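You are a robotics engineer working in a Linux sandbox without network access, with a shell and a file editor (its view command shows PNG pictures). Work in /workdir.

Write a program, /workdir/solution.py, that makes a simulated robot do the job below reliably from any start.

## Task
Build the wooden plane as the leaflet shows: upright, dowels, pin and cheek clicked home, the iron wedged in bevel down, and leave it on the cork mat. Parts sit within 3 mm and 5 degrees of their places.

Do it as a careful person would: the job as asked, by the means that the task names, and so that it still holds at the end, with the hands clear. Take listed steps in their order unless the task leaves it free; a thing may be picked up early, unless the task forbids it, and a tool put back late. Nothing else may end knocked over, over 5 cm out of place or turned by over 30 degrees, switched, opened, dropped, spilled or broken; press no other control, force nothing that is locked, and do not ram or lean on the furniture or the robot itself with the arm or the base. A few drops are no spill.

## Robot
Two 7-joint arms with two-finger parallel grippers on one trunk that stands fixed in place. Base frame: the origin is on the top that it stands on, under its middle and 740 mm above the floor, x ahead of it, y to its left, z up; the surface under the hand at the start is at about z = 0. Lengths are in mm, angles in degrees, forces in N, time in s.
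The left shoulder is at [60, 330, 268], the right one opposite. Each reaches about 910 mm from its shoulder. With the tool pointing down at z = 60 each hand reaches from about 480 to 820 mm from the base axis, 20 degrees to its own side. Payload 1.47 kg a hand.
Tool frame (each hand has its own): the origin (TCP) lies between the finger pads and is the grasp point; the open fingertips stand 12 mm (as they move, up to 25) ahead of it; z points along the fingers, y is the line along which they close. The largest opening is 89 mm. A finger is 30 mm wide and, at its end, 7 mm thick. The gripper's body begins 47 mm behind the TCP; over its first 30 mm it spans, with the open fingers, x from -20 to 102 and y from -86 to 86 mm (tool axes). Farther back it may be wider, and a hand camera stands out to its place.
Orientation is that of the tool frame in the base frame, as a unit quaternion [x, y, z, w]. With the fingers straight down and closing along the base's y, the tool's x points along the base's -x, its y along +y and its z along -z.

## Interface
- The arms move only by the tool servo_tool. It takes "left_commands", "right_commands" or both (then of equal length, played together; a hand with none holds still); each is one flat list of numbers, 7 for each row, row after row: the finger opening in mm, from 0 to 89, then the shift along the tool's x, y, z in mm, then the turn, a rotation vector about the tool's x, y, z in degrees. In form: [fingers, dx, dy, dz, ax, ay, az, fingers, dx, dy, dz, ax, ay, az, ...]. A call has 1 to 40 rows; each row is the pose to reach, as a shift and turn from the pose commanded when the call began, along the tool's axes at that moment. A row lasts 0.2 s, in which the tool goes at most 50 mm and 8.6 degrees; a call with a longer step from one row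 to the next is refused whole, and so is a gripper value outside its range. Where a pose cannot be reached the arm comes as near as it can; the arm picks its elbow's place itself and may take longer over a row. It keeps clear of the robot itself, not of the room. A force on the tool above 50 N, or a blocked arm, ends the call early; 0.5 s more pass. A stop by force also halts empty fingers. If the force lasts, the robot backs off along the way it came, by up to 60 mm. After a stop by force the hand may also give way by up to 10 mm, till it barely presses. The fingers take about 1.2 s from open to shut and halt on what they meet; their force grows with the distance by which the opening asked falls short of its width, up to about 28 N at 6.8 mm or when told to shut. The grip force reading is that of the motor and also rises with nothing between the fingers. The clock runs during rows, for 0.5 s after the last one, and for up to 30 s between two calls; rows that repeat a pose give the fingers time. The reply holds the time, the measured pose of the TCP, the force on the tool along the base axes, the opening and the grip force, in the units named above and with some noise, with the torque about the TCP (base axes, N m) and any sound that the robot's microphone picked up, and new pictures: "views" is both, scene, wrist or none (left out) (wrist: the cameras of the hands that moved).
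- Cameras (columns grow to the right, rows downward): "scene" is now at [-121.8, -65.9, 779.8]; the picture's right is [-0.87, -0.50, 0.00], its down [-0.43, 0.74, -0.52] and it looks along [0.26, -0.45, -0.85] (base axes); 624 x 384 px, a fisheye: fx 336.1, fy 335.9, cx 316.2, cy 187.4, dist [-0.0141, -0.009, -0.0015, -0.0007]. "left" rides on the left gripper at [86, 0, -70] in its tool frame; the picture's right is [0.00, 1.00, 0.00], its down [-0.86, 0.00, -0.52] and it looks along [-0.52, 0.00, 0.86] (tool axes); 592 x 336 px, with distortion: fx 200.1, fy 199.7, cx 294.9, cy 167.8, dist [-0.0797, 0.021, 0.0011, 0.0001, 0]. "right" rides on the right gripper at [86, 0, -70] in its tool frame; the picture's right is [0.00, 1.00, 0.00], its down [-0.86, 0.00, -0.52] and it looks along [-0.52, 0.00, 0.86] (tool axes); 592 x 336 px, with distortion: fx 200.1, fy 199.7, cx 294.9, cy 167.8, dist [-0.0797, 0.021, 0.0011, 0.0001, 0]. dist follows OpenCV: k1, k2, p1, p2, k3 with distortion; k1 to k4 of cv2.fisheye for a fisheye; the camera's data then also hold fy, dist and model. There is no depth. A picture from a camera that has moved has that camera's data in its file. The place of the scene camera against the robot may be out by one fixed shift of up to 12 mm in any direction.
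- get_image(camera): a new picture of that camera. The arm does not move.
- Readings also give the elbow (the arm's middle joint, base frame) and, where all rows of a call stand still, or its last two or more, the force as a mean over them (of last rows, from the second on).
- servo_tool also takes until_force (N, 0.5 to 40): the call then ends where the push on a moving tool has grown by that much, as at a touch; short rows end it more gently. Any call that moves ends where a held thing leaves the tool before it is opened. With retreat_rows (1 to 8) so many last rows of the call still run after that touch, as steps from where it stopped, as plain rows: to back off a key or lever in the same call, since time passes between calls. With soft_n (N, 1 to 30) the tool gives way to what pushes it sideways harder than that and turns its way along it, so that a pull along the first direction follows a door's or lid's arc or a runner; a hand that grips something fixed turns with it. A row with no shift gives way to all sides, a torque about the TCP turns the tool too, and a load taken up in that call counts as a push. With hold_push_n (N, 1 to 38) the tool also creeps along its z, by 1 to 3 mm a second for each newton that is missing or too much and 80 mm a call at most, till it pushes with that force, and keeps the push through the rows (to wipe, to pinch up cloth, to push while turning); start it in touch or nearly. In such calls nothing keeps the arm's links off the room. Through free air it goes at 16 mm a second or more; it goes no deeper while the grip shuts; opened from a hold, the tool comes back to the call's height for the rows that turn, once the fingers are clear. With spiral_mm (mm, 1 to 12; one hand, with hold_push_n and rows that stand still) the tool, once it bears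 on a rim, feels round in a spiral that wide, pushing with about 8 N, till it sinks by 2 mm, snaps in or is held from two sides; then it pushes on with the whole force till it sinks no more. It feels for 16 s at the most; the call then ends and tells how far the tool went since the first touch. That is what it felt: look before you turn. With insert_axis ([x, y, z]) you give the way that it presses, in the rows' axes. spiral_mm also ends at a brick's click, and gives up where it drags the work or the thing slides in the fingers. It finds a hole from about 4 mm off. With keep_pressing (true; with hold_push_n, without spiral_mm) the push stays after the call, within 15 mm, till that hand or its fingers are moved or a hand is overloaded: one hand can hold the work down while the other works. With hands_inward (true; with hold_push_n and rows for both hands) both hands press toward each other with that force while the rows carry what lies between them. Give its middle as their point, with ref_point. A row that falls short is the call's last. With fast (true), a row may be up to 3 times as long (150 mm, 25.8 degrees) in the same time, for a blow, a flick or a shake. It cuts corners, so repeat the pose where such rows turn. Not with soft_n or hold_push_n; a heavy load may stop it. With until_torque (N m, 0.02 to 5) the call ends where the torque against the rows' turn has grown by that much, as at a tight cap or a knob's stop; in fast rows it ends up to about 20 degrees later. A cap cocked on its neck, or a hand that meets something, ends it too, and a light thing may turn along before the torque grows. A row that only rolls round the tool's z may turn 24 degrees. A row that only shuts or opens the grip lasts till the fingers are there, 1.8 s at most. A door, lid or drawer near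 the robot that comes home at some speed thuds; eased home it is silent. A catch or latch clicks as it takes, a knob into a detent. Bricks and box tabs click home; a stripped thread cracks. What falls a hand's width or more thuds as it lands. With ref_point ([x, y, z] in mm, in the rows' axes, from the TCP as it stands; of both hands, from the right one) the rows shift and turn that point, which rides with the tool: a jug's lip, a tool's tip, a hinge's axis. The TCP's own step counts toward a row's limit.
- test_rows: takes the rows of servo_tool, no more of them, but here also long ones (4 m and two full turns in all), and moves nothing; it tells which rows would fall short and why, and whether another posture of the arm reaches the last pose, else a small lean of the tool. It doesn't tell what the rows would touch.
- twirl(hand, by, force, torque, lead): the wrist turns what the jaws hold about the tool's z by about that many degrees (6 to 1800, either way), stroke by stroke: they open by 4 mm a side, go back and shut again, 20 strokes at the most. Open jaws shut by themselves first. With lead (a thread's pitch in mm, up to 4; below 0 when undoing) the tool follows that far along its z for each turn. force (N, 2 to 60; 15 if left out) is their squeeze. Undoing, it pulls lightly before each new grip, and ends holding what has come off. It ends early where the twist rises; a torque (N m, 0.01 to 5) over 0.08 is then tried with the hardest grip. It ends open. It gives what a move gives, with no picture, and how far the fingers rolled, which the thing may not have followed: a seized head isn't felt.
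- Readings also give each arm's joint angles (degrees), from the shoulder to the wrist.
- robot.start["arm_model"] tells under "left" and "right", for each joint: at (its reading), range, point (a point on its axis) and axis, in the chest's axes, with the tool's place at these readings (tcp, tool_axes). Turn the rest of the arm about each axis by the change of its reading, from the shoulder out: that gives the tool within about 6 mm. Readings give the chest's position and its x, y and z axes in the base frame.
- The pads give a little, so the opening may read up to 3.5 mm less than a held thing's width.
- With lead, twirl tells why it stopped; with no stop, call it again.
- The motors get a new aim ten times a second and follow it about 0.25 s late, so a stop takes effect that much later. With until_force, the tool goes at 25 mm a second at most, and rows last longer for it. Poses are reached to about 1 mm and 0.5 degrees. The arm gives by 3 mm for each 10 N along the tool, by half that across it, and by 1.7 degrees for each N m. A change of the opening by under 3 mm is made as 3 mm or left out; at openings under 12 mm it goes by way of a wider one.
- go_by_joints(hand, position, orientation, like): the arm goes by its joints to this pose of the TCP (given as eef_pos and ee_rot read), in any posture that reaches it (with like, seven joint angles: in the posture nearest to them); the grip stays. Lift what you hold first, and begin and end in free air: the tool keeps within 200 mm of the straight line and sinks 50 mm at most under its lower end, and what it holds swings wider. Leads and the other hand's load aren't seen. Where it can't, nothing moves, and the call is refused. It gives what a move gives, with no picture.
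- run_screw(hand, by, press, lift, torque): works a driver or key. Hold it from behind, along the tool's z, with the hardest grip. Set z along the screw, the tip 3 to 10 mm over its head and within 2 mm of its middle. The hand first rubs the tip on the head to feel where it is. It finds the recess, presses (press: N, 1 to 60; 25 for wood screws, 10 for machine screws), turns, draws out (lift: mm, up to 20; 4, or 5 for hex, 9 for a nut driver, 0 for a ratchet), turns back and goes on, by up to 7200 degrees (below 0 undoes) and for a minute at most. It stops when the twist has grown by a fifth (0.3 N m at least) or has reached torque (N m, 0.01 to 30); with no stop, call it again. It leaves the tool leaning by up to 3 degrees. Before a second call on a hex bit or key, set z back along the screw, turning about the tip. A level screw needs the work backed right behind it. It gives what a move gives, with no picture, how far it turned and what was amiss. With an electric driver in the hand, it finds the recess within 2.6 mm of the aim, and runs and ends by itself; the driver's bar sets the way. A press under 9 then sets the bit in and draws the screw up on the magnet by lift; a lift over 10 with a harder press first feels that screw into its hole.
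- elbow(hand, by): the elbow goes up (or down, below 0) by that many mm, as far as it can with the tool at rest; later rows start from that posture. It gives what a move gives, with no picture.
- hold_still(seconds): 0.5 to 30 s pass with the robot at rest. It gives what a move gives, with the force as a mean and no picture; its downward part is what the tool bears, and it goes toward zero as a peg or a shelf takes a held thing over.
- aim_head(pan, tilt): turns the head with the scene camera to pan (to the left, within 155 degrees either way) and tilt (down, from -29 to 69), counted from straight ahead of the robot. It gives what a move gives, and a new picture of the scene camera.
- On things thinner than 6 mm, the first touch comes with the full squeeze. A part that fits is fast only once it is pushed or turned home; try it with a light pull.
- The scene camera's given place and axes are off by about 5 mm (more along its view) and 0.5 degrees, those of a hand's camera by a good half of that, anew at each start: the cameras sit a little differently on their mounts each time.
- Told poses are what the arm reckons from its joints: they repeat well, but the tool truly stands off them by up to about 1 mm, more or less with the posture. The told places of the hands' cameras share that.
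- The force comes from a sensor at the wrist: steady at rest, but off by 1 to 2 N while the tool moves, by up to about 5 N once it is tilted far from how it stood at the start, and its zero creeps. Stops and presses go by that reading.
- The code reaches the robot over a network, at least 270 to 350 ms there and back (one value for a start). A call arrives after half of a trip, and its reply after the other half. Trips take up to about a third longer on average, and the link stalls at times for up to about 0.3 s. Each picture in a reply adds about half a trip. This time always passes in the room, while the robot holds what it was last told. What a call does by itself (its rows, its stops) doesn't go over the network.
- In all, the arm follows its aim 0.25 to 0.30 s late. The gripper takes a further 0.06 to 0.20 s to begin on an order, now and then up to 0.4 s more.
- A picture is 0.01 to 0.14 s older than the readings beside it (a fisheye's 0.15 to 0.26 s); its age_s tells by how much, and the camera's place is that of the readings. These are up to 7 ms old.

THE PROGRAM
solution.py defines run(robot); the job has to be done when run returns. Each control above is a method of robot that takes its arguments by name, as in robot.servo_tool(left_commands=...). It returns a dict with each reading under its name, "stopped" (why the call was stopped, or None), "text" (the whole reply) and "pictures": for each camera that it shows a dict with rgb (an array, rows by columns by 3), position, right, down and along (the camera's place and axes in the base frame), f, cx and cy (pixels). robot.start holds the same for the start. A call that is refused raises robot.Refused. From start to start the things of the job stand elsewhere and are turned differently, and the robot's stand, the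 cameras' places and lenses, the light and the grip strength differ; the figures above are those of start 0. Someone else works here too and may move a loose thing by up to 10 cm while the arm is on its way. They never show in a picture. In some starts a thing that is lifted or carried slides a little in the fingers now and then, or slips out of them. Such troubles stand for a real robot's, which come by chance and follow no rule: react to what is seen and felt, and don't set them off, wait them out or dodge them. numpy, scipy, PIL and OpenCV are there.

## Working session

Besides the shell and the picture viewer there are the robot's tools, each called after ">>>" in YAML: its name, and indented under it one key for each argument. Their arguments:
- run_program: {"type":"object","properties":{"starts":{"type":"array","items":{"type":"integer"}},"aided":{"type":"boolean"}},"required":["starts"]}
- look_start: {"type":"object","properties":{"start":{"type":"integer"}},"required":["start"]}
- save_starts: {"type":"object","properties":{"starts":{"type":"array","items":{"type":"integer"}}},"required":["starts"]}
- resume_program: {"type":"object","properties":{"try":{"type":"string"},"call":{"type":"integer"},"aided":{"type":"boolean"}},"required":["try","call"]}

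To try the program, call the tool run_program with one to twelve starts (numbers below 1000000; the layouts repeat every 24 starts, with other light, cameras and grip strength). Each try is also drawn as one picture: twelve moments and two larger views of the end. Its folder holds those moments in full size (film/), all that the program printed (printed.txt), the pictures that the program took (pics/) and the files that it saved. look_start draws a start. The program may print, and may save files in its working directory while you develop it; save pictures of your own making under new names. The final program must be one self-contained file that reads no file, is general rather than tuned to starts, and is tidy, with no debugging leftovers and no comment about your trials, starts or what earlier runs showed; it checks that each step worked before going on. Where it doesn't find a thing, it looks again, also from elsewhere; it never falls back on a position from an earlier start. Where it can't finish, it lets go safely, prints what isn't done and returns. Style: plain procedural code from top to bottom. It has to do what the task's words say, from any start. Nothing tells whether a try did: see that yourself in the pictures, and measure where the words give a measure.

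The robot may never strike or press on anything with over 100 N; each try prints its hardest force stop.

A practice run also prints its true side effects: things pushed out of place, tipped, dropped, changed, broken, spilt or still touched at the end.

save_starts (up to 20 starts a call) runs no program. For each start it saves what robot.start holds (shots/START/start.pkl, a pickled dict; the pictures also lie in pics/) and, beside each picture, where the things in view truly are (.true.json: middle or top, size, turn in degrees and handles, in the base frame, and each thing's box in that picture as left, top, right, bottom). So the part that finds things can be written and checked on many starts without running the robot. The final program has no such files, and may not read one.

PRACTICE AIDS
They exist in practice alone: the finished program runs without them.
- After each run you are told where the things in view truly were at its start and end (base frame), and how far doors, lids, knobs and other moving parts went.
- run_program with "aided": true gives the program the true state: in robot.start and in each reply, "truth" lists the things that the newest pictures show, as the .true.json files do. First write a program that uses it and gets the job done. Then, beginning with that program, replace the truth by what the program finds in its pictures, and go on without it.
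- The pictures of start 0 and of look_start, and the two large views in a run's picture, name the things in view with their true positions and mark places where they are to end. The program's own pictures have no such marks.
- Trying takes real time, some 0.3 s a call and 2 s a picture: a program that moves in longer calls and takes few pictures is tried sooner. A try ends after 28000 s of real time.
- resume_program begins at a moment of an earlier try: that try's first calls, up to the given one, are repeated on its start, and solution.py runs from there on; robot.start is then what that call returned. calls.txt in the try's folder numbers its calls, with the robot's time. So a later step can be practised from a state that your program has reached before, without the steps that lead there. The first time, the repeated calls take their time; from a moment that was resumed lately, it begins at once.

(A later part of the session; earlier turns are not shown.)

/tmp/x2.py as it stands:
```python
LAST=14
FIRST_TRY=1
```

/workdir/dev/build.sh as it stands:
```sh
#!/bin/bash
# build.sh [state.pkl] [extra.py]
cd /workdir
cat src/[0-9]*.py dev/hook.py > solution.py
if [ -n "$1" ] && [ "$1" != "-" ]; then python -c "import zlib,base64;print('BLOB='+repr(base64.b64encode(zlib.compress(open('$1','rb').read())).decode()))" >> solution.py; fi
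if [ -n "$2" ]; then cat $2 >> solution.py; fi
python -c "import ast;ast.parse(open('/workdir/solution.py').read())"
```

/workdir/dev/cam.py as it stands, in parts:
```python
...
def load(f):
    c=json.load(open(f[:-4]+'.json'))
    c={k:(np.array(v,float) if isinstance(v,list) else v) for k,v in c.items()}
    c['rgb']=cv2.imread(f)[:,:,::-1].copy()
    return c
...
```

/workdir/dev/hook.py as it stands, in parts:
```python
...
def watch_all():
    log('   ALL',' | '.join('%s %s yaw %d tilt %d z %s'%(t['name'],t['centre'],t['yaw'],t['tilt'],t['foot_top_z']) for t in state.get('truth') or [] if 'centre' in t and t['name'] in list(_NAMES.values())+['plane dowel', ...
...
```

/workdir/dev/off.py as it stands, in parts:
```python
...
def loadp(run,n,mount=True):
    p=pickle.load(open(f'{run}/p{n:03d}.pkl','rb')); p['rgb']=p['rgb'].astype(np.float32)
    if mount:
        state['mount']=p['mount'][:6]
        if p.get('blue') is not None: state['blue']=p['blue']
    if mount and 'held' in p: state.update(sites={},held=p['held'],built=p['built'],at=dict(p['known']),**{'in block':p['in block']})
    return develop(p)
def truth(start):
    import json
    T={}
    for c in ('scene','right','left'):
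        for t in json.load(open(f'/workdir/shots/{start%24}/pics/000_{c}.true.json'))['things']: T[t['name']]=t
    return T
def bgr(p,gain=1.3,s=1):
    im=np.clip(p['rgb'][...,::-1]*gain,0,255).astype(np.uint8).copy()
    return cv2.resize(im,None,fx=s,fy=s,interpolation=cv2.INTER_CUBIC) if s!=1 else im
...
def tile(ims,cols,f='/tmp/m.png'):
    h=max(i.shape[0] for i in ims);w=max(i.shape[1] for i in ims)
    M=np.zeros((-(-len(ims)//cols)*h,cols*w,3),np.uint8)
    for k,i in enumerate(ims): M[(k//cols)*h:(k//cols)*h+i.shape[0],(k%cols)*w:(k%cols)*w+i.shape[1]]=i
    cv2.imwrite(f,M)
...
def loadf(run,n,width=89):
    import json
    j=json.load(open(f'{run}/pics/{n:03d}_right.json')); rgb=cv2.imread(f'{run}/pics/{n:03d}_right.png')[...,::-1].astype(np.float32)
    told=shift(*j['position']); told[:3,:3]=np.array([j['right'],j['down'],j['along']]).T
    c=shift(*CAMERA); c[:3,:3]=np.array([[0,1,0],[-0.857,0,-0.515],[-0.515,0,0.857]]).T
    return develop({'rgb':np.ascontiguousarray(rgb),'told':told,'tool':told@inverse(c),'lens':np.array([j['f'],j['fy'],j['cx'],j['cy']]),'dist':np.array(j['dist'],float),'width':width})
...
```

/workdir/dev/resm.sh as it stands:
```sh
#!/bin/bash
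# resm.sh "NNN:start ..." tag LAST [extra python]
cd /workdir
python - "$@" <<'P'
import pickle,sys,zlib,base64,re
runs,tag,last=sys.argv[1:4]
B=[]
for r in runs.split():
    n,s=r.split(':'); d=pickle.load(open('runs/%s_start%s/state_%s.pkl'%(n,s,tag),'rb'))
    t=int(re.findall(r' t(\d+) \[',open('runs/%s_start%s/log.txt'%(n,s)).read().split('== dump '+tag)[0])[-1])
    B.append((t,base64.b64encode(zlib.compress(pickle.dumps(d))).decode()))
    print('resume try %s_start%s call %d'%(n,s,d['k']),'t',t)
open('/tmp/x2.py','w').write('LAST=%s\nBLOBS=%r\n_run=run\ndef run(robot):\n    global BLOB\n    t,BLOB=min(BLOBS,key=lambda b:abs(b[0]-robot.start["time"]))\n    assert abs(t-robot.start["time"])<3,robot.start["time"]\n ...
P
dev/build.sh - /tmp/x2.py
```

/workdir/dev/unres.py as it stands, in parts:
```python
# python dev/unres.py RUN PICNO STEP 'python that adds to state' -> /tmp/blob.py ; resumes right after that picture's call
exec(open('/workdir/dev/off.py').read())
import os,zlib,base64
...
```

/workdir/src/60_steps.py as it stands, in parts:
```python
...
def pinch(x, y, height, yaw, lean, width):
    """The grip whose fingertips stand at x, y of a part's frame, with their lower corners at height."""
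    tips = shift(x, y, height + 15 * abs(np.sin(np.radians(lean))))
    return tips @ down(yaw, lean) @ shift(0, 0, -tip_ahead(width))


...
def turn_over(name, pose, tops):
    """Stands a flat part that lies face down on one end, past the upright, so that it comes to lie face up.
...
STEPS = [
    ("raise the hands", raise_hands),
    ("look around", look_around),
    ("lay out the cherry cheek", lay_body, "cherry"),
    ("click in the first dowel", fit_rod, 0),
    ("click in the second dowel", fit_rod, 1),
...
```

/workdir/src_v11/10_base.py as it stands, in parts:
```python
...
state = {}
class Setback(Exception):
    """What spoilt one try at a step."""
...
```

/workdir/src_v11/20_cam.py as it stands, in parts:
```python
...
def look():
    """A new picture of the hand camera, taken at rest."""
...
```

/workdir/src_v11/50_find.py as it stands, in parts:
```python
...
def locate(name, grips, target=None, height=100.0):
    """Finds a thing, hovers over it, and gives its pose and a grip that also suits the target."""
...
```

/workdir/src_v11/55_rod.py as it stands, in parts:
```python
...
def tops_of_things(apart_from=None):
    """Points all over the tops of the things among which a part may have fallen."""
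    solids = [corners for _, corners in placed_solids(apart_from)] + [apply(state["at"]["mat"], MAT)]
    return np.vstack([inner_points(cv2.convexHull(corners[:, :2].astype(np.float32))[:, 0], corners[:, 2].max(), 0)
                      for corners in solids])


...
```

View /workdir/runs/087_start299/film.png

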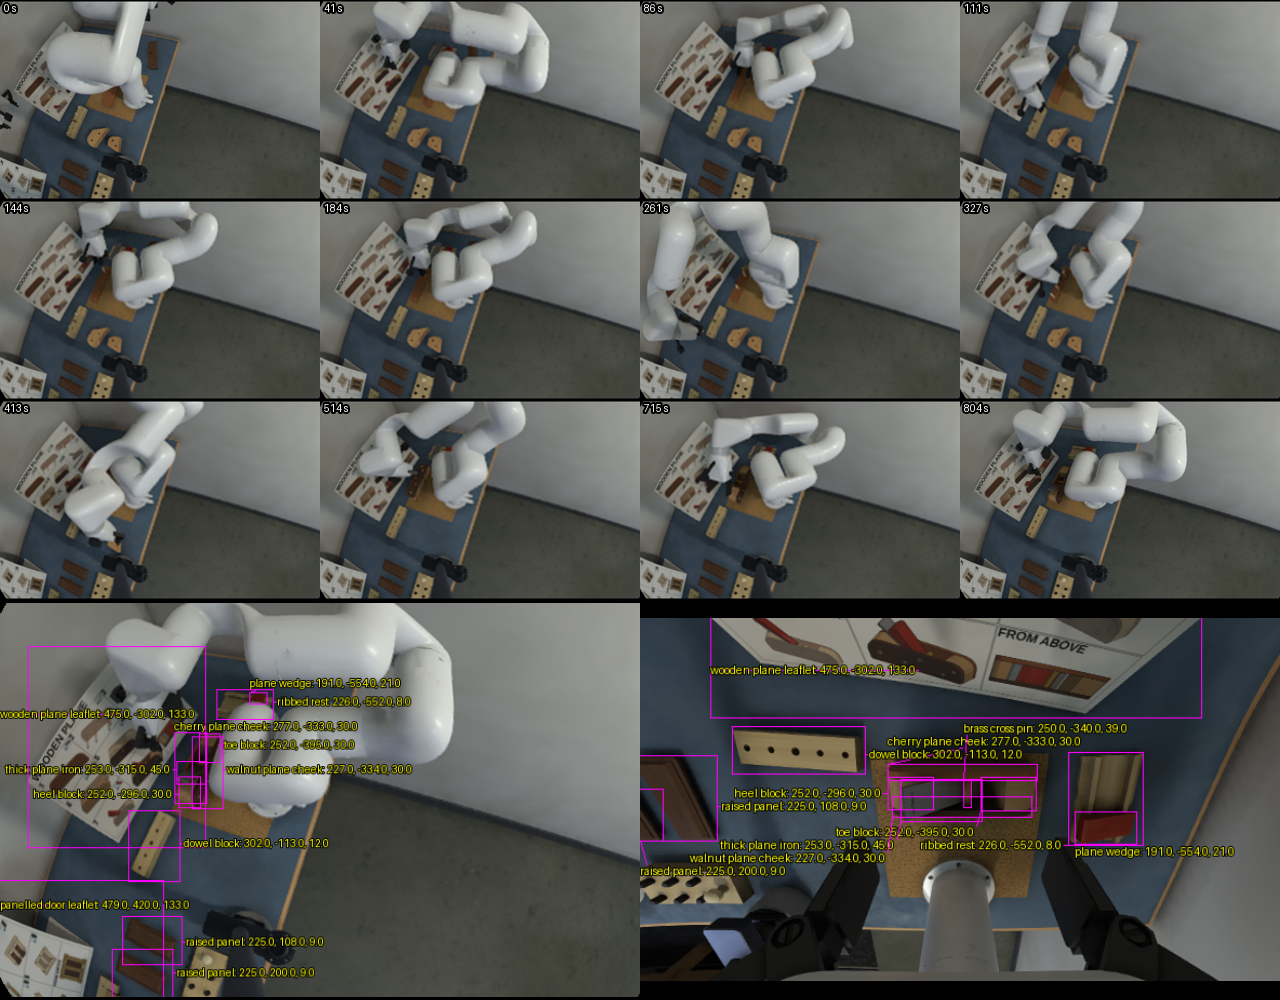

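```bash
cd /workdir && cat > /tmp/c.py <<'E'
exec(open('/workdir/dev/off.py').read())
ims=[]
p=loadp('runs/087_start299',3); ims.append(bgr(p,1.5))
p=loadp('runs/087_start299',4); ims.append(bgr(p,1.5))
for n in (346,360,364,368,399,403,405,407):
    q=loadf('runs/084_start299',n); im=bgr(q,1.5); cv2.putText(im,str(n),(5,20),0,0.7,(0,255,255),2); ims.append(im)
tile(ims,2)
E
python /tmp/c.py; sed -n 300,375p runs/084_start299/calls.txt | cut -c1-150
```

```text
300 576.8 s test_rows
301 584.3 s servo_tool
302 584.7 s test_rows
303 585.0 s get_image
304 586.9 s servo_tool
305 592.0 s servo_tool
306 594.0 s servo_tool
307 595.7 s servo_tool
308 598.1 s servo_tool
309 599.2 s servo_tool
310 600.8 s servo_tool
311 602.6 s servo_tool
312 604.1 s servo_tool
313 604.4 s test_rows
314 611.8 s servo_tool
315 612.2 s test_rows
316 612.5 s get_image
317 613.8 s test_rows
318 622.8 s servo_tool
319 623.2 s test_rows
320 623.5 s get_image
321 624.6 s test_rows
322 628.4 s servo_tool
323 628.8 s test_rows
324 629.1 s get_image
325 638.9 s servo_tool
326 641.7 s servo_tool
327 642.1 s get_image
328 646.1 s servo_tool
329 646.4 s get_image
330 650.3 s servo_tool
331 650.9 s get_image
332 658.0 s test_rows
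333 658.3 s test_rows
334 667.3 s servo_tool
335 670.1 s servo_tool
336 670.5 s test_rows
337 672.0 s servo_tool
338 677.1 s servo_tool
339 679.1 s servo_tool
340 682.0 s servo_tool
341 682.9 s test_rows
342 689.1 s servo_tool
343 689.5 s test_rows
344 691.7 s servo_tool
345 694.9 s servo_tool
346 696.4 s servo_tool
347 698.3 s servo_tool
348 700.6 s servo_tool
349 701.8 s servo_tool
350 702.2 s test_rows
351 708.4 s servo_tool
352 708.8 s test_rows
353 709.3 s get_image
354 718.9 s servo_tool
355 721.8 s servo_tool
356 722.1 s get_image
357 726.0 s servo_tool
358 726.4 s get_image
359 730.4 s servo_tool
360 730.8 s get_image
361 737.2 s test_rows
362 737.5 s test_rows
363 741.3 s servo_tool
364 741.6 s test_rows
365 742.0 s get_image
366 748.9 s servo_tool
367 749.2 s get_image
368 752.4 s servo_tool
369 752.7 s get_image
370 756.7 s servo_tool
371 757.1 s get_image
372 761.0 s servo_tool
373 761.4 s get_image
374 765.4 s servo_tool
375 765.7 s get_image
```

View /tmp/m.png

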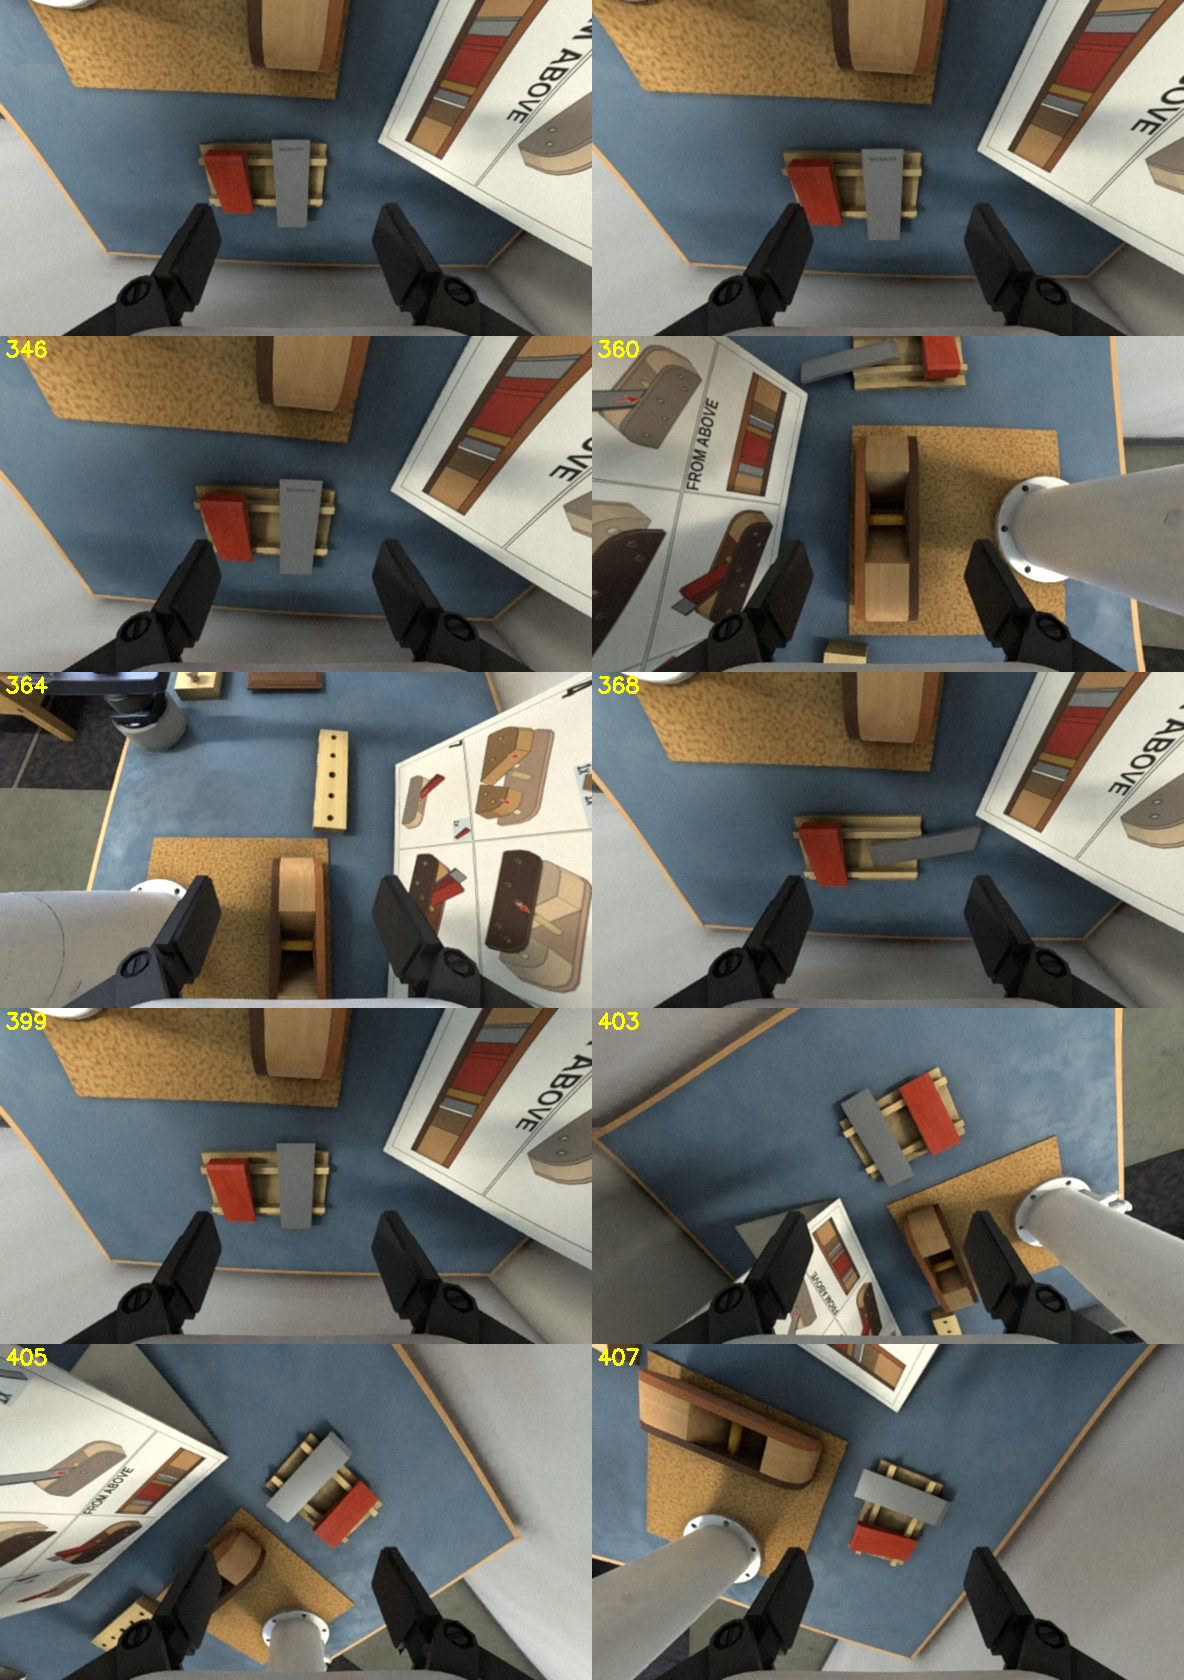

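```bash
cd /workdir && ls runs/*/state_12.pkl | tail -50 | tr '\n' ' '; python - <<'E'
exec(open('/workdir/dev/off.py').read())
for s in range(24):
    T=truth(s)
    print(s,{k:(T[k]['centre'][:2],T[k]['yaw']) for k in ('ribbed rest','dowel block','wooden plane leaflet','walnut plane cheek') if k in T})
E
```

```text
runs/065_start226/state_12.pkl runs/065_start227/state_12.pkl runs/065_start228/state_12.pkl runs/065_start229/state_12.pkl runs/065_start230/state_12.pkl runs/065_start231/state_12.pkl runs/065_start232/state_12.pkl runs/065_start233/state_12.pkl runs/065_start234/state_12.pkl runs/065_start235/state_12.pkl runs/065_start236/state_12.pkl runs/066_start142/state_12.pkl runs/066_start168/state_12.pkl runs/066_start186/state_12.pkl runs/066_start205/state_12.pkl runs/066_start210/state_12.pkl runs/066_start218/state_12.pkl runs/066_start225/state_12.pkl runs/066_start227/state_12.pkl runs/066_start229/state_12.pkl runs/066_start230/state_12.pkl runs/066_start231/state_12.pkl runs/066_start234/state_12.pkl runs/067_start142/state_12.pkl runs/067_start168/state_12.pkl runs/067_start186/state_12.pkl runs/067_start205/state_12.pkl runs/067_start210/state_12.pkl runs/067_start218/state_12.pkl runs/067_start220/state_12.pkl runs/067_start227/state_12.pkl runs/067_start229/state_12.pkl runs/067_start230/state_12.pkl runs/067_start231/state_12.pkl runs/067_start234/state_12.pkl runs/075_start240/state_12.pkl runs/075_start241/state_12.pkl runs/075_start242/state_12.pkl runs/075_start243/state_12.pkl runs/075_start244/state_12.pkl runs/075_start245/state_12.pkl runs/075_start246/state_12.pkl runs/075_start247/state_12.pkl runs/075_start248/state_12.pkl runs/075_start249/state_12.pkl runs/075_start250/state_12.pkl runs/075_start251/state_12.pkl runs/077_start254/state_12.pkl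 runs/077_start262/state_12.pkl runs/086_start293/state_12.pkl 0 {'ribbed rest': ([209.0, -550.0], -104.0), 'dowel block': ([280.0, -110.0], -89.0), 'wooden plane leaflet': ([440.0, -332.0], -97.0), 'walnut plane cheek': ([22.0, -527.0], -72.0)}
1 {'ribbed rest': ([279.0, -573.0], -104.0), 'dowel block': ([278.0, -99.0], -86.0), 'wooden plane leaflet': ([455.0, -259.0], -100.0), 'walnut plane cheek': ([113.0, -615.0], -87.0)}
2 {'ribbed rest': ([220.0, -586.0], -90.0), 'dowel block': ([279.0, -93.0], -97.0), 'wooden plane leaflet': ([508.0, -321.0], -94.0), 'walnut plane cheek': ([73.0, -600.0], -80.0)}
3 {'ribbed rest': ([232.0, -552.0], -116.0), 'dowel block': ([313.0, -77.0], -104.0), 'walnut plane cheek': ([62.0, -617.0], -71.0)}
4 {'ribbed rest': ([213.0, -577.0], -72.0), 'dowel block': ([316.0, -112.0], -67.0), 'wooden plane leaflet': ([454.0, -451.0], -77.0), 'walnut plane cheek': ([0.0, -573.0], -94.0)}
5 {'ribbed rest': ([205.0, -537.0], -76.0), 'dowel block': ([228.0, -48.0], -83.0), 'walnut plane cheek': ([35.0, -552.0], -66.0)}
6 {'ribbed rest': ([229.0, -578.0], -99.0), 'dowel block': ([246.0, -102.0], -77.0), 'wooden plane leaflet': ([438.0, -376.0], -96.0), 'walnut plane cheek': ([33.0, -604.0], -91.0)}
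7 {'ribbed rest': ([244.0, -586.0], -109.0), 'dowel block': ([269.0, -111.0], -92.0), 'wooden plane leaflet': ([451.0, -280.0], -83.0), 'walnut plane cheek': ([54.0, -595.0], -99.0)}
8 {'ribbed rest': ([251.0, -522.0], -90.0), 'dowel block': ([275.0, -118.0], -97.0), 'wooden plane leaflet': ([496.0, -277.0], -86.0), 'walnut plane cheek': ([98.0, -580.0], -83.0)}
9 {'ribbed rest': ([199.0, -550.0], -94.0), 'dowel block': ([285.0, -106.0], -105.0), 'wooden plane leaflet': ([464.0, -370.0], -96.0), 'walnut plane cheek': ([24.0, -581.0], -75.0)}
10 {'ribbed rest': ([297.0, -562.0], -104.0), 'dowel block': ([285.0, -108.0], -88.0), 'wooden plane leaflet': ([465.0, -246.0], -98.0), 'walnut plane cheek': ([8.0, -569.0], -78.0)}
11 {'ribbed rest': ([226.0, -552.0], -87.0), 'dowel block': ([301.0, -113.0], -94.0), 'wooden plane leaflet': ([475.0, -302.0], -98.0), 'walnut plane cheek': ([57.0, -589.0], -71.0)}
12 {'ribbed rest': ([192.0, -551.0], -73.0), 'dowel block': ([237.0, -106.0], -93.0), 'wooden plane leaflet': ([461.0, -220.0], -77.0), 'walnut plane cheek': ([21.0, -584.0], -76.0)}
13 {'ribbed rest': ([245.0, -561.0], -111.0), 'dowel block': ([270.0, -91.0], -84.0), 'wooden plane leaflet': ([475.0, -253.0], -90.0), 'walnut plane cheek': ([4.0, -565.0], -102.0)}
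14 {'ribbed rest': ([184.0, -571.0], -86.0), 'dowel block': ([273.0, -104.0], -73.0), 'wooden plane leaflet': ([448.0, -228.0], -88.0), 'walnut plane cheek': ([38.0, -569.0], -100.0)}
15 {'ribbed rest': ([202.0, -585.0], -119.0), 'dowel block': ([255.0, -69.0], -90.0), 'wooden plane leaflet': ([468.0, -262.0], -87.0), 'walnut plane cheek': ([-9.0, -564.0], -86.0)}
16 {'dowel block': ([265.0, -83.0], -87.0), 'wooden plane leaflet': ([444.0, -347.0], -85.0), 'walnut plane cheek': ([8.0, -561.0], -79.0)}
17 {'ribbed rest': ([219.0, -585.0], -86.0), 'dowel block': ([286.0, -73.0], -94.0), 'wooden plane leaflet': ([465.0, -400.0], -105.0), 'walnut plane cheek': ([95.0, -604.0], -90.0)}
18 {'ribbed rest': ([234.0, -590.0], -67.0), 'dowel block': ([246.0, -107.0], -83.0), 'wooden plane leaflet': ([476.0, -197.0], -87.0), 'walnut plane cheek': ([64.0, -616.0], -72.0)}
19 {'ribbed rest': ([232.0, -595.0], -93.0), 'dowel block': ([272.0, -102.0], -88.0), 'wooden plane leaflet': ([456.0, -329.0], -101.0), 'walnut plane cheek': ([90.0, -577.0], -83.0)}
20 {'ribbed rest': ([208.0, -557.0], -69.0), 'dowel block': ([228.0, -59.0], -81.0), 'wooden plane leaflet': ([467.0, -374.0], -106.0), 'walnut plane cheek': ([6.0, -558.0], -103.0)}
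21 {'ribbed rest': ([222.0, -551.0], -66.0), 'dowel block': ([270.0, -103.0], -86.0), 'wooden plane leaflet': ([433.0, -317.0], -91.0), 'walnut plane cheek': ([10.0, -573.0], -98.0)}
22 {'ribbed rest': ([196.0, -546.0], -92.0), 'dowel block': ([258.0, -112.0], -90.0), 'wooden plane leaflet': ([451.0, -292.0], -96.0), 'walnut plane cheek': ([41.0, -612.0], -85.0)}
23 {'ribbed rest': ([243.0, -529.0], -78.0), 'dowel block': ([265.0, -96.0], -90.0), 'wooden plane leaflet': ([418.0, -220.0], -87.0), 'walnut plane cheek': ([88.0, -603.0], -82.0)}
```

```bash
cd /workdir && cat > /tmp/flip.py <<'E'
_fi=fit_iron
def fit_iron2():
    if 'flipped' not in state:
        state['flipped']=1
        grips = [pinch(-45, 0, -3.5, 180, -15, 38), pinch(-53, 0, -3, 0, 0, 38), pinch(-53, 0, -5, 0, -15, 38)]
        source,grip=locate('iron',grips,None,80)
        state['sites']['iron']=source
        ok=turn_over('iron',source,tops_of_things('iron'))
        log('==== FLIP',ok); look(); watch_all()
        raise Setback('flipped')
    _fi()
STEPS[14]=(STEPS[14][0],fit_iron2)
E
dev/resm.sh "075:240 075:241 075:250 075:251" 12 13 "$(cat /tmp/flip.py)"
```

```text
resume try 075_start240 call 369 t 703
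resume try 075_start241 call 353 t 711
resume try 075_start250 call 307 t 610
resume try 075_start251 call 316 t 593
```

>>> resume_program:
  try: "075_start251"
  call: 316
  aided: true

```text
start 251: the program ran to its end; ended at 709 s after 55 calls; force stops 0; side effects: none; picture: runs/088_start251/film.png
truly, at the start (base frame, mm): cork mat top [165.0, -330.0, 4.0], turned -90.0 degrees; cherry plane cheek middle [186.0, -331.0, 9.0], turned -88.0 degrees; heel block middle [166.0, -93.0, 20.0], turned -108.0 degrees; toe block middle [74.0, -80.0, 20.0], turned -77.0 degrees; thick plane iron middle [261.0, -550.0, 18.0], turned -87.0 degrees; plane wedge middle [191.0, -554.0, 21.0], turned -87.0 degrees; plane dowel middle [305.0, -45.0, 36.0], turned -94.0 degrees; plane dowel middle [303.0, -79.0, 36.0], turned -94.0 degrees; plane dowel middle [298.0, -147.0, 36.0], turned -94.0 degrees; plane dowel middle [296.0, -181.0, 36.0], turned -94.0 degrees; brass cross pin middle [301.0, -113.0, 36.0], turned -94.0 degrees; walnut plane cheek middle [57.0, -589.0, 5.0], turned -71.0 degrees; ribbed rest middle [226.0, -552.0, 8.0], turned -87.0 degrees; dowel block middle [301.0, -113.0, 12.0], turned -94.0 degrees; wooden plane leaflet middle [475.0, -302.0, 133.0], turned -98.0 degrees; raised panel middle [225.0, 108.0, 9.0], turned -90.0 degrees
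truly, at the end (base frame, mm): cork mat top [165.0, -330.0, 4.0], turned -90.0 degrees; cherry plane cheek middle [280.0, -332.0, 30.0], turned -90.0 degrees; heel block middle [255.0, -294.0, 30.0], turned -90.0 degrees; toe block middle [255.0, -394.0, 30.0], turned -90.0 degrees; thick plane iron middle [255.0, -313.0, 45.0], turned -90.0 degrees; plane wedge middle [191.0, -554.0, 21.0], turned -87.0 degrees; plane dowel middle [254.0, -260.0, 28.0], turned -90.0 degrees; plane dowel middle [254.0, -306.0, 20.0], turned -90.0 degrees; brass cross pin middle [254.0, -338.0, 39.0], turned -90.0 degrees; walnut plane cheek middle [231.0, -332.0, 30.0], turned -90.0 degrees; wooden plane leaflet middle [475.0, -302.0, 133.0], turned -98.0 degrees; dowel block middle [299.0, -113.0, 12.0], turned -95.0 degrees; ribbed rest middle [226.0, -552.0, 8.0], turned -87.0 degrees; panelled door leaflet middle [479.0, 420.0, 133.0], turned -90.0 degrees; raised panel middle [225.0, 200.0, 9.0], turned -90.0 degrees; raised panel middle [225.0, 108.0, 9.0], turned -90.0 degrees
```

```bash
cd /workdir && cut -c1-250 runs/088_start251/log.txt | head -50; sed -n 1,123p src/55_rod.py | grep -n -A22 'def free_of'
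```

```text
==== STEP 13 put in the iron
   costs [1.7  0.7  1.06]
317 test right hand would fall short: row 1 (row 1: the arm would meet the robot's body; short by 38.0 mm and 32.0 degrees; another posture of the arm reaches the last pose)
318 travel<hover_over<search  t603 [261.9, -497.8, 115.3] F [-0.5, -0.1, -0.1] w 88.3 q 26 -72 -65 161 -61 81 -83  
319 travel<hover_over<search  t604 [260.5, -497.2, 116.7] F [-0.3, -0.1, 0.1] w 88.3 q 25 -73 -64 161 -61 81 -83  
   look 54 search<locate
   spot iron [ 260.52 -551.51   16.  ] -87.74 share 0.99
   found iron [ 260.52 -551.51   16.  ] -87.74 ERR [-0.48 -1.51] -0.7
   costs [0.]
322 test right hand would fall short: row 1 (row 1: the arm would meet the robot's body; short by 54.0 mm and 125.0 degrees; another posture of the arm reaches the last pose)
323 travel<hover_over<pick_up  t614 [259.0, -499.6, 125.1] F [-0.8, 0.3, -0.3] w 51.5 q 3 -39 -7 178 -69 62 132  
325 move<grasp<pick_up  t615 [258.9, -499.4, 94.5] F [-0.5, 0.1, -0.3] w 51.5 q 1 -28 -7 178 -76 57 143  
326 feel<grasp<pick_up {'until_force': 8} t620 [259.0, -499.9, 48.1] F [-0.5, 0.1, 0.3] w 51.5 q 0 -10 -8 174 -88 51 159 TOUCH 
==== SETBACK the fingers met something on their way down
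   look 55 run<run
   ALL toe block [255.0, -393.0, 30.0] yaw -90 tilt 90 z [4.0, 56.0] | thick plane iron [261.0, -550.0, 18.0] yaw -87 tilt 0 z [16.0, 20.0] | plane wedge [191.0, -554.0, 21.0] yaw -87 tilt 5 z [8.0, 35.0]
== dump set13_0 after call 327
328 release<clear_hand  t622 [259.0, -499.9, 48.2] F [-0.8, -0.1, 1.0] w 51.5 q 0 -10 -8 174 -88 51 159  
329 set_fingers<release<clear_hand  t624 [259.0, -499.9, 48.2] F [-0.7, 0.5, 0.1] w 67.6 q 0 -10 -8 174 -88 51 159  
330 release<clear_hand  t626 [259.3, -500.0, 147.8] F [-0.6, 0.2, -0.3] w 67.6 q 2 -46 -5 178 -64 65 125  
   costs [0.]
332 travel<hover_over<search  t632 [255.8, -312.1, 135.6] F [-0.4, 0.0, -0.1] w 88.3 q 27 -34 9 166 -23 71 137  
   look 56 search<locate
   spot upright [ 256.5  -331.38    4.  ] -90.58 share 0.58
   found upright [ 256.5  -331.38    4.  ] -90.58 ERR [1.   0.38] -0.6
   costs [1.51 0.74 3.85]
335 test right hand would fall short: row 1 (row 1: the arm would meet the robot's body; short by 2.0 mm and 9.0 degrees; another posture of the arm reaches the last pose)
336 travel<hover_over<lay_in_throat  t643 [256.4, -287.6, 176.3] F [0.4, -0.1, 0.1] w 88.3 q 35 -99 -73 166 -35 83 -64  
   look 57 on_bed<lay_in_throat
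   CHECK iron [ 0. -0.  0.] 0.00
   WATCH 
   costs [1.7  0.7  1.06]
340 travel<hover_over<seen_at  t648 [258.3, -499.0, 136.4] F [-0.1, 0.1, 0.2] w 88.3 q 32 -86 -62 158 -63 96 -79  
   look 58 seen_at<retrieve
   spot iron [ 260.1  -550.39   16.  ] 92.35 share 0.99
   costs [3.21 1.14 4.3 ]
345 travel<hover_over<search  t652 [258.4, -499.3, 116.1] F [-0.3, -0.3, 0.2] w 88.3 q 31 -86 -67 159 -67 94 -79  
   look 59 search<locate
   spot iron [ 259.97 -550.15   16.  ] 92.22 share 0.99
   found iron [ 260.03 -551.68   16.  ] -87.78 ERR [-0.97 -1.68] -0.8
348 move<grasp<feed_blade  t654 [257.9, -499.0, 91.3] F [-0.3, 0.1, 0.1] w 53.6 q 30 -86 -72 161 -72 92 -79  
349 feel<grasp<feed_blade {'until_force': 8} t659 [257.8, -499.6, 37.0] F [-0.2, -0.1, 0.1] w 53.6 q 29 -85 -85 163 -84 87 -79  
350 set_fingers<grasp<feed_blade  t661 [257.8, -499.6, 37.0] F [-0.2, -0.1, 0.2] w 38.1 q 29 -85 -85 163 -84 87 -79  
351 move<feed_blade<lay_in_throat  t663 [258.2, -500.7, 46.9] F [-0.5, 0.0, -1.3] w 38.1 q 30 -86 -83 163 -82 88 -79  
352 move<feed_blade<lay_in_throat  t665 [257.9, -499.2, 141.4] F [-0.3, 0.0, -1.6] w 38.1 q 32 -85 -61 157 -62 96 -79  
353 travel<feed_blade<lay_in_throat  t669 [256.7, -233.5, 198.6] F [0.0, -0.2, -1.4] w 38.1 q 44 -98 -67 170 -32 75 -55  
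355 move<feed_blade<lay_in_throat  t671 [257.0, -233.7, 153.4] F [0.0, -0.1, -1.3] w 38.1 q 38 -95 -79 174 -41 72 -61  
   look 60 feed_blade<lay_in_throat
   WATCH thick plane iron [256.0, -256.0, 104.0] rel [ -1.  -22.3 -49.4] yaw -91 tilt 45 z [59.0, 149.0]
357 feel<feed<feed_blade {'until_force': 5} t674 [257.4, -238.2, 149.0] F [0.2, 0.0, -1.2] w 38.1 q 37 -94 -80 174 -41 72 -62  
116:def free_of(tops, tools, opening, floor=25):
117-    """Those of the tool poses in which the hand meets neither these tops nor the table; its body stays above floor."""
118-    half, tip, corners = opening / 2, tip_ahead(opening), hand_corners(opening)
119-    body, finger = corners[corners[:, 2] < 0], [(half, tip), (half + 8, tip), (half, -47), (half + 25, -47)]
120-    hand = [body] + [[(x, side * y, z) for x in (-17, 17) for y, z in finger] for side in (-1, 1)]
121-    hand += [state["held"]["corners"]] if state["held"] else []
122-    return [tool for tool in tools if apply(tool, body)[:, 2].min() > floor and apply(tool, corners)[:, 2].min() > -3
123-            and all(depth_in(part, apply(inverse(raised(tool, 2.5)), tops)).max() < 0 for part in hand)]
```

```bash
cd /workdir && cat > /tmp/c.py <<'E'
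exec(open('/workdir/dev/off.py').read())
ims=[]
for n in (54,55):
    p=loadp('runs/088_start251',n); ims.append(bgr(p,1.5,1.3)); print(p['tool'],p['width'])
tile(ims,2)
print(state['at']['upright'][:3,3]); print(state['model']['range'])
d=pickle.load(open('runs/088_start251/state_set13_0.pkl','rb')); print(d['tried'])
E
python /tmp/c.py; grep -E 'found upright|WATCH' runs/075_start251/log.txt | tail -12 | cut -c1-200; sed -n 100,123p src/55_rod.py
```

```text
[[  -0.04    1.      0.    260.5 ]
 [   1.      0.04   -0.   -497.2 ]
 [  -0.      0.     -1.    116.7 ]
 [   0.      0.      0.      1.  ]] 88.3
[[   0.03   -1.      0.04  259.  ]
 [  -0.62   -0.05   -0.78 -499.9 ]
 [   0.78   -0.     -0.62   48.1 ]
 [   0.      0.      0.      1.  ]] 51.5
[ 255.48 -332.1     4.  ]
[[-175.0, 175.0], [-116.0, 118.0], [-175.0, 175.0], [-3.0, 181.0], [-175.0, 175.0], [-95.0, 178.0], [-175.0, 175.0]]
[array([[   0.02,   -1.  ,    0.03,  258.44],
       [  -0.62,   -0.04,   -0.79, -498.97],
       [   0.79,    0.  ,   -0.62,   39.34],
       [   0.  ,    0.  ,    0.  ,    1.  ]])]
   found upright [ 205.92 -329.63    4.  ] -90.86 ERR [0.41 0.01] -0.9
   found upright [ 255.48 -332.1     4.  ] -91.44 ERR [0.97 0.28] -0.4
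   found upright [ 255.74 -332.08    4.  ] -91.45 ERR [1.23 0.3 ] -0.4
   WATCH thick plane iron [257.0, -257.0, 105.0] rel [ -1.  -22.9 -48.5] yaw -91 tilt 45 z [60.0, 150.0]
   WATCH 
   found upright [ 256.63 -333.34    4.  ] -91.95 ERR [ 1.12 -1.17] -1.0
   WATCH plane wedge [258.0, -276.0, 98.0] rel [ -0.6  -6.6 -33.2] yaw -92 tilt 50 z [57.0, 138.0]
   WATCH 
   WATCH 
   WATCH cherry plane cheek [280.0, -335.0, 30.0] rel [ 24.5 -21.8 -56.7] yaw -91 tilt 90 z [4.0, 56.0] | heel block [256.0, -297.0, 30.0] rel [  0.5  16.2 -56.7] yaw -91 tilt 90 z [4.0, 56.0] | thick
   WATCH 
   WATCH 
        pose = finder(views_round(place[:3, 3], height), which, place[:3, 3])
        if pose is not None:
            point = apply(pose, middle)
            far = np.linalg.norm((point - place[:3, 3])[:2]) > 80
            closer = finder(views_round(point, height), which, point) if far else None
            return pose if closer is None else closer
    return None


def tops_of_things(apart_from=None):
    """Points all over the tops of the things among which a part may have fallen."""
    solids = [corners for _, corners in placed_solids(apart_from)] + [apply(state["at"]["mat"], MAT)]
    return np.vstack([inner_points(cv2.convexHull(corners[:, :2].astype(np.float32))[:, 0], corners[:, 2].max(), 0)
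                      for corners in solids])


def free_of(tops, tools, opening, floor=25):
    """Those of the tool poses in which the hand meets neither these tops nor the table; its body stays above floor."""
    half, tip, corners = opening / 2, tip_ahead(opening), hand_corners(opening)
    body, finger = corners[corners[:, 2] < 0], [(half, tip), (half + 8, tip), (half, -47), (half + 25, -47)]
    hand = [body] + [[(x, side * y, z) for x in (-17, 17) for y, z in finger] for side in (-1, 1)]
    hand += [state["held"]["corners"]] if state["held"] else []
    return [tool for tool in tools if apply(tool, body)[:, 2].min() > floor and apply(tool, corners)[:, 2].min() > -3
            and all(depth_in(part, apply(inverse(raised(tool, 2.5)), tops)).max() < 0 for part in hand)]
```

View /tmp/m.png

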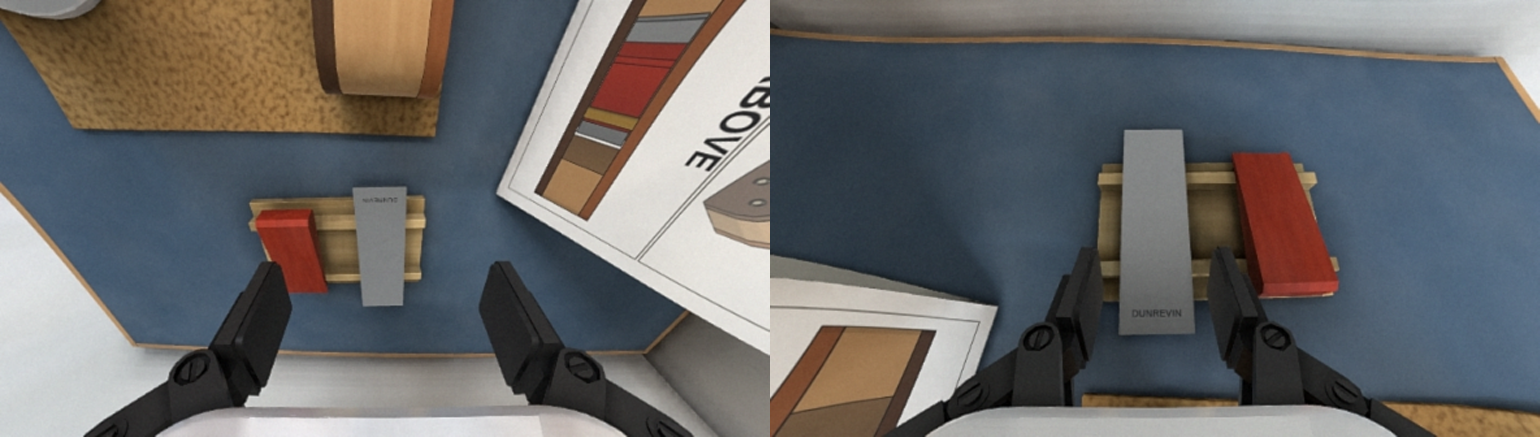

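>>> resume_program:
  try: "075_start241"
  call: 353
  aided: true

```text
start 241: the program ran to its end; ended at 827 s after 55 calls; force stops 0; side effects: none; picture: runs/089_start241/film.png
truly, at the start (base frame, mm): cork mat top [165.0, -330.0, 4.0], turned -90.0 degrees; cherry plane cheek middle [222.0, -339.0, 9.0], turned -90.0 degrees; heel block middle [200.0, -125.0, 20.0], turned -85.0 degrees; toe block middle [5.0, -156.0, 20.0], turned -73.0 degrees; thick plane iron middle [313.0, -581.0, 18.0], turned -104.0 degrees; plane wedge middle [245.0, -564.0, 21.0], turned -104.0 degrees; plane dowel middle [276.0, -65.0, 36.0], turned -86.0 degrees; plane dowel middle [281.0, -133.0, 36.0], turned -86.0 degrees; plane dowel middle [283.0, -167.0, 36.0], turned -86.0 degrees; brass cross pin middle [278.0, -99.0, 36.0], turned -86.0 degrees; walnut plane cheek middle [113.0, -615.0, 5.0], turned -87.0 degrees; wooden plane leaflet middle [455.0, -259.0, 133.0], turned -100.0 degrees; dowel block middle [278.0, -99.0, 12.0], turned -86.0 degrees; ribbed rest middle [279.0, -573.0, 8.0], turned -104.0 degrees; raised panel middle [225.0, 108.0, 9.0], turned -90.0 degrees; raised panel middle [225.0, 200.0, 9.0], turned -90.0 degrees
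truly, at the end (base frame, mm): cork mat top [165.0, -330.0, 4.0], turned -90.0 degrees; cherry plane cheek middle [278.0, -332.0, 30.0], turned -90.0 degrees; heel block middle [253.0, -294.0, 30.0], turned -90.0 degrees; toe block middle [253.0, -393.0, 30.0], turned -90.0 degrees; thick plane iron middle [254.0, -313.0, 46.0], turned -90.0 degrees; plane wedge middle [245.0, -564.0, 21.0], turned -104.0 degrees; brass cross pin middle [252.0, -339.0, 39.0], turned -90.0 degrees; walnut plane cheek middle [229.0, -332.0, 30.0], turned -90.0 degrees; wooden plane leaflet middle [456.0, -259.0, 133.0], turned -100.0 degrees; dowel block middle [280.0, -99.0, 12.0], turned -87.0 degrees; ribbed rest middle [279.0, -573.0, 8.0], turned -104.0 degrees; panelled door leaflet middle [479.0, 420.0, 133.0], turned -90.0 degrees; raised panel middle [225.0, 200.0, 9.0], turned -90.0 degrees; raised panel middle [225.0, 108.0, 9.0], turned -90.0 degrees
```

>>> resume_program:
  try: "075_start240"
  call: 369
  aided: true

```text
start 240: the program ran to its end; ended at 817 s after 55 calls; force stops 0; side effects: none; picture: runs/090_start240/film.png
truly, at the start (base frame, mm): cork mat top [165.0, -330.0, 4.0], turned -90.0 degrees; cherry plane cheek middle [193.0, -329.0, 9.0], turned -100.0 degrees; heel block middle [172.0, -112.0, 20.0], turned -115.0 degrees; toe block middle [80.0, -119.0, 20.0], turned -89.0 degrees; thick plane iron middle [243.0, -558.0, 18.0], turned -104.0 degrees; plane wedge middle [175.0, -542.0, 21.0], turned -104.0 degrees; plane dowel middle [280.0, -76.0, 36.0], turned -89.0 degrees; plane dowel middle [281.0, -144.0, 36.0], turned -89.0 degrees; plane dowel middle [281.0, -178.0, 36.0], turned -89.0 degrees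; brass cross pin middle [280.0, -110.0, 36.0], turned -89.0 degrees; walnut plane cheek middle [22.0, -527.0, 5.0], turned -72.0 degrees; dowel block middle [280.0, -110.0, 12.0], turned -89.0 degrees; wooden plane leaflet middle [440.0, -332.0, 133.0], turned -97.0 degrees; raised panel middle [225.0, 108.0, 9.0], turned -90.0 degrees; ribbed rest middle [209.0, -550.0, 8.0], turned -104.0 degrees; raised panel middle [225.0, 200.0, 9.0], turned -90.0 degrees
truly, at the end (base frame, mm): cork mat top [165.0, -330.0, 4.0], turned -90.0 degrees; cherry plane cheek middle [278.0, -331.0, 30.0], turned -90.0 degrees; heel block middle [254.0, -293.0, 30.0], turned -90.0 degrees; toe block middle [253.0, -393.0, 30.0], turned -90.0 degrees; thick plane iron middle [253.0, -313.0, 45.0], turned -90.0 degrees; plane wedge middle [175.0, -542.0, 21.0], turned -104.0 degrees; brass cross pin middle [252.0, -338.0, 39.0], turned -90.0 degrees; walnut plane cheek middle [229.0, -331.0, 30.0], turned -90.0 degrees; wooden plane leaflet middle [440.0, -332.0, 133.0], turned -97.0 degrees; dowel block middle [280.0, -110.0, 12.0], turned -90.0 degrees; ribbed rest middle [209.0, -550.0, 8.0], turned -104.0 degrees; panelled door leaflet middle [479.0, 420.0, 133.0], turned -90.0 degrees; raised panel middle [225.0, 200.0, 9.0], turned -90.0 degrees; raised panel middle [225.0, 108.0, 9.0], turned -90.0 degrees
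```

```bash
cd /workdir && for r in 089_start241 090_start240; do cut -c1-230 runs/$r/log.txt | head -18; done; sed -n 60,100p src/55_rod.py
```

```text
==== STEP 13 put in the iron
   costs [ 0.31 56.64 13.62]
355 travel<hover_over<search  t718 [326.2, -533.5, 118.2] F [0.3, -0.9, -1.3] w 88.8 q -11 -19 -20 156 -31 42 97  
   look 63 search<locate
   spot iron [ 312.91 -581.37   16.  ] -103.79 share 0.99
   found iron [ 312.91 -581.37   16.  ] -103.79 ERR [-0.09 -0.37] 0.2
   costs []
   costs [ 60.75 334.75]
359 travel<hover_over<pick_up  t724 [325.7, -530.4, 123.5] F [1.5, -1.8, -3.6] w 52.0 q -13 -8 5 155 -61 61 141  
361 move<grasp<pick_up  t725 [325.5, -530.5, 93.7] F [1.6, -1.9, -3.7] w 52.0 q -13 -2 5 155 -65 58 147  
362 feel<grasp<pick_up {'until_force': 8} t728 [325.3, -530.4, 79.4] F [1.6, -1.9, -3.7] w 52.0 q -14 0 4 154 -67 57 150 TOUCH 
==== SETBACK the fingers met something on their way down
   look 64 run<run
   ALL thick plane iron [313.0, -581.0, 18.0] yaw -104 tilt 0 z [16.0, 20.0] | plane wedge [245.0, -564.0, 21.0] yaw -104 tilt 5 z [8.0, 35.0]
== dump set13_0 after call 363
364 release<clear_hand  t730 [325.3, -530.3, 79.4] F [1.5, -1.9, -3.7] w 52.0 q -13 0 4 154 -67 57 150  
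365 set_fingers<release<clear_hand  t732 [325.3, -530.3, 79.3] F [1.6, -1.9, -3.7] w 68.0 q -13 0 4 154 -67 57 150  
366 release<clear_hand  t734 [325.1, -530.6, 150.1] F [1.7, -1.9, -3.8] w 68.0 q -12 -14 5 155 -59 63 136  
==== STEP 13 put in the iron
   costs [0.3  0.65 1.03]
371 travel<hover_over<search  t708 [254.5, -509.4, 117.8] F [-0.1, 0.3, 0.0] w 89.0 q -5 -41 -30 168 -44 53 102  
   look 67 search<locate
   spot iron [ 242.76 -558.57   16.  ] -104.61 share 0.98
   found iron [ 242.76 -558.57   16.  ] -104.61 ERR [-0.24 -0.57] -0.6
   costs [0.]
375 travel<hover_over<pick_up  t713 [256.9, -508.0, 123.9] F [-0.1, 0.1, 0.2] w 51.8 q -3 -23 0 168 -58 65 140  
377 move<grasp<pick_up  t715 [256.3, -508.1, 93.3] F [0.0, 0.1, 0.3] w 51.8 q -5 -15 0 168 -62 60 148  
378 feel<grasp<pick_up {'until_force': 8} t719 [256.6, -507.8, 45.9] F [0.0, 0.0, 0.4] w 51.8 q -6 -2 -1 166 -70 55 159 TOUCH 
==== SETBACK the fingers met something on their way down
   look 68 run<run
   ALL toe block [253.0, -392.0, 30.0] yaw -90 tilt 90 z [4.0, 56.0] | thick plane iron [243.0, -558.0, 18.0] yaw -104 tilt 0 z [16.0, 20.0] | plane wedge [175.0, -542.0, 21.0] yaw -104 tilt 5 z [8.0, 35.0]
== dump set13_0 after call 379
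380 release<clear_hand  t721 [256.7, -507.8, 46.1] F [0.2, 0.1, 0.3] w 51.8 q -6 -2 -1 165 -70 55 159  
381 set_fingers<release<clear_hand  t723 [256.7, -507.9, 46.2] F [-0.1, 0.4, 0.1] w 67.8 q -6 -2 -1 166 -70 54 159  
382 release<clear_hand  t726 [256.6, -507.5, 146.0] F [-0.2, 0.1, -0.2] w 67.8 q -3 -29 0 168 -55 68 135  
   costs [0.]
        values, clear = seen(sharp, points)
        return np.where(clear, values, 1).min(0) * (clear.sum(0) >= 2) * (points[..., 2] > 0)

    def score_of(middles, axis):
        """A standing rod's foot lies in shade, so less of it has to be seen."""
        along = middles[:, None] + np.linspace(-26, 26, 14)[:, None] * axis
        return agreed(along).mean(1) * (1.35 if abs(axis[2]) > 0.99 else 1)

    space = np.vstack([plane_grid(shift(near[0], near[1], z), 140, 140, 2.5) for z in np.arange(4, 64, 4)])
    points = space[agreed(space) > 0.5]
    points = points[room_at(points) > np.where(points[:, 2] > 14, 10, 2)]
    points = points[np.all([depth_in(corners, points) < -2.5 for _, corners in solids], axis=0)]
    points = points[::len(points) // 1500 + 1]
    if len(points) == 0:
        return None
    axes = np.array([(turn(z=yaw) @ turn(y=tilt))[:3, 2] for tilt in range(0, 91, 10)
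                     for yaw in np.linspace(0, 360, int(36 * np.sin(np.radians(tilt))) + 1, endpoint=False)])
    scores = np.array([score_of(points, axis) for axis in axes])
    axis, point = np.unravel_index(scores.argmax(), scores.shape)
    line, wider = np.r_[points[point], 20 * axes[axis]], np.arange(-37.0, 38.0)[:, None]
    weights = seen(soft, line[:3] + wider * axes[axis])[1] * np.sign(ROD / 2 - np.abs(wider.T))
    line = minimize(lambda line: -np.sum(seen(soft, line[:3] + wider * unit(line[3:]))[0] * weights), line,
                    method="Nelder-Mead", options={"initial_simplex": line + np.vstack([np.zeros(6), 2 * np.eye(6)])}).x
    score = (scores.max() + score_of(line[None, :3], unit(line[3:]))[0]) / 2
    log("      rod", line[:3], unit(line[3:]), "%.2f" % score)
    return along_axis(line[:3], unit(line[3:])) if score > 0.72 else None


def views_round(point, height):
    """Pictures of a point of the table from up to three sides."""
    x, y = point[:2] - COLUMN
    bearing, radius = np.degrees(np.arctan2(y, x)), np.clip(np.hypot(x, y), 190, 420)
    views = [polar(bearing, radius, height, yaw, -10) for yaw in (-70, 0, 70)]
    return [look() for view in views if room_at(apply(view, hand_corners(89))).min() > 3 and travel(view)]


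def seek(finder, which, middle, places, height):
    """Looks round each place in turn, then all over the table, till the finder gives a loose part's pose."""
    state["opening"] = 89
    for place in places + [polar(bearing, 260, 0) for bearing in (0, 35, -35, 70, -70, 100)]:
        pose = finder(views_round(place[:3, 3], height), which, place[:3, 3])
```

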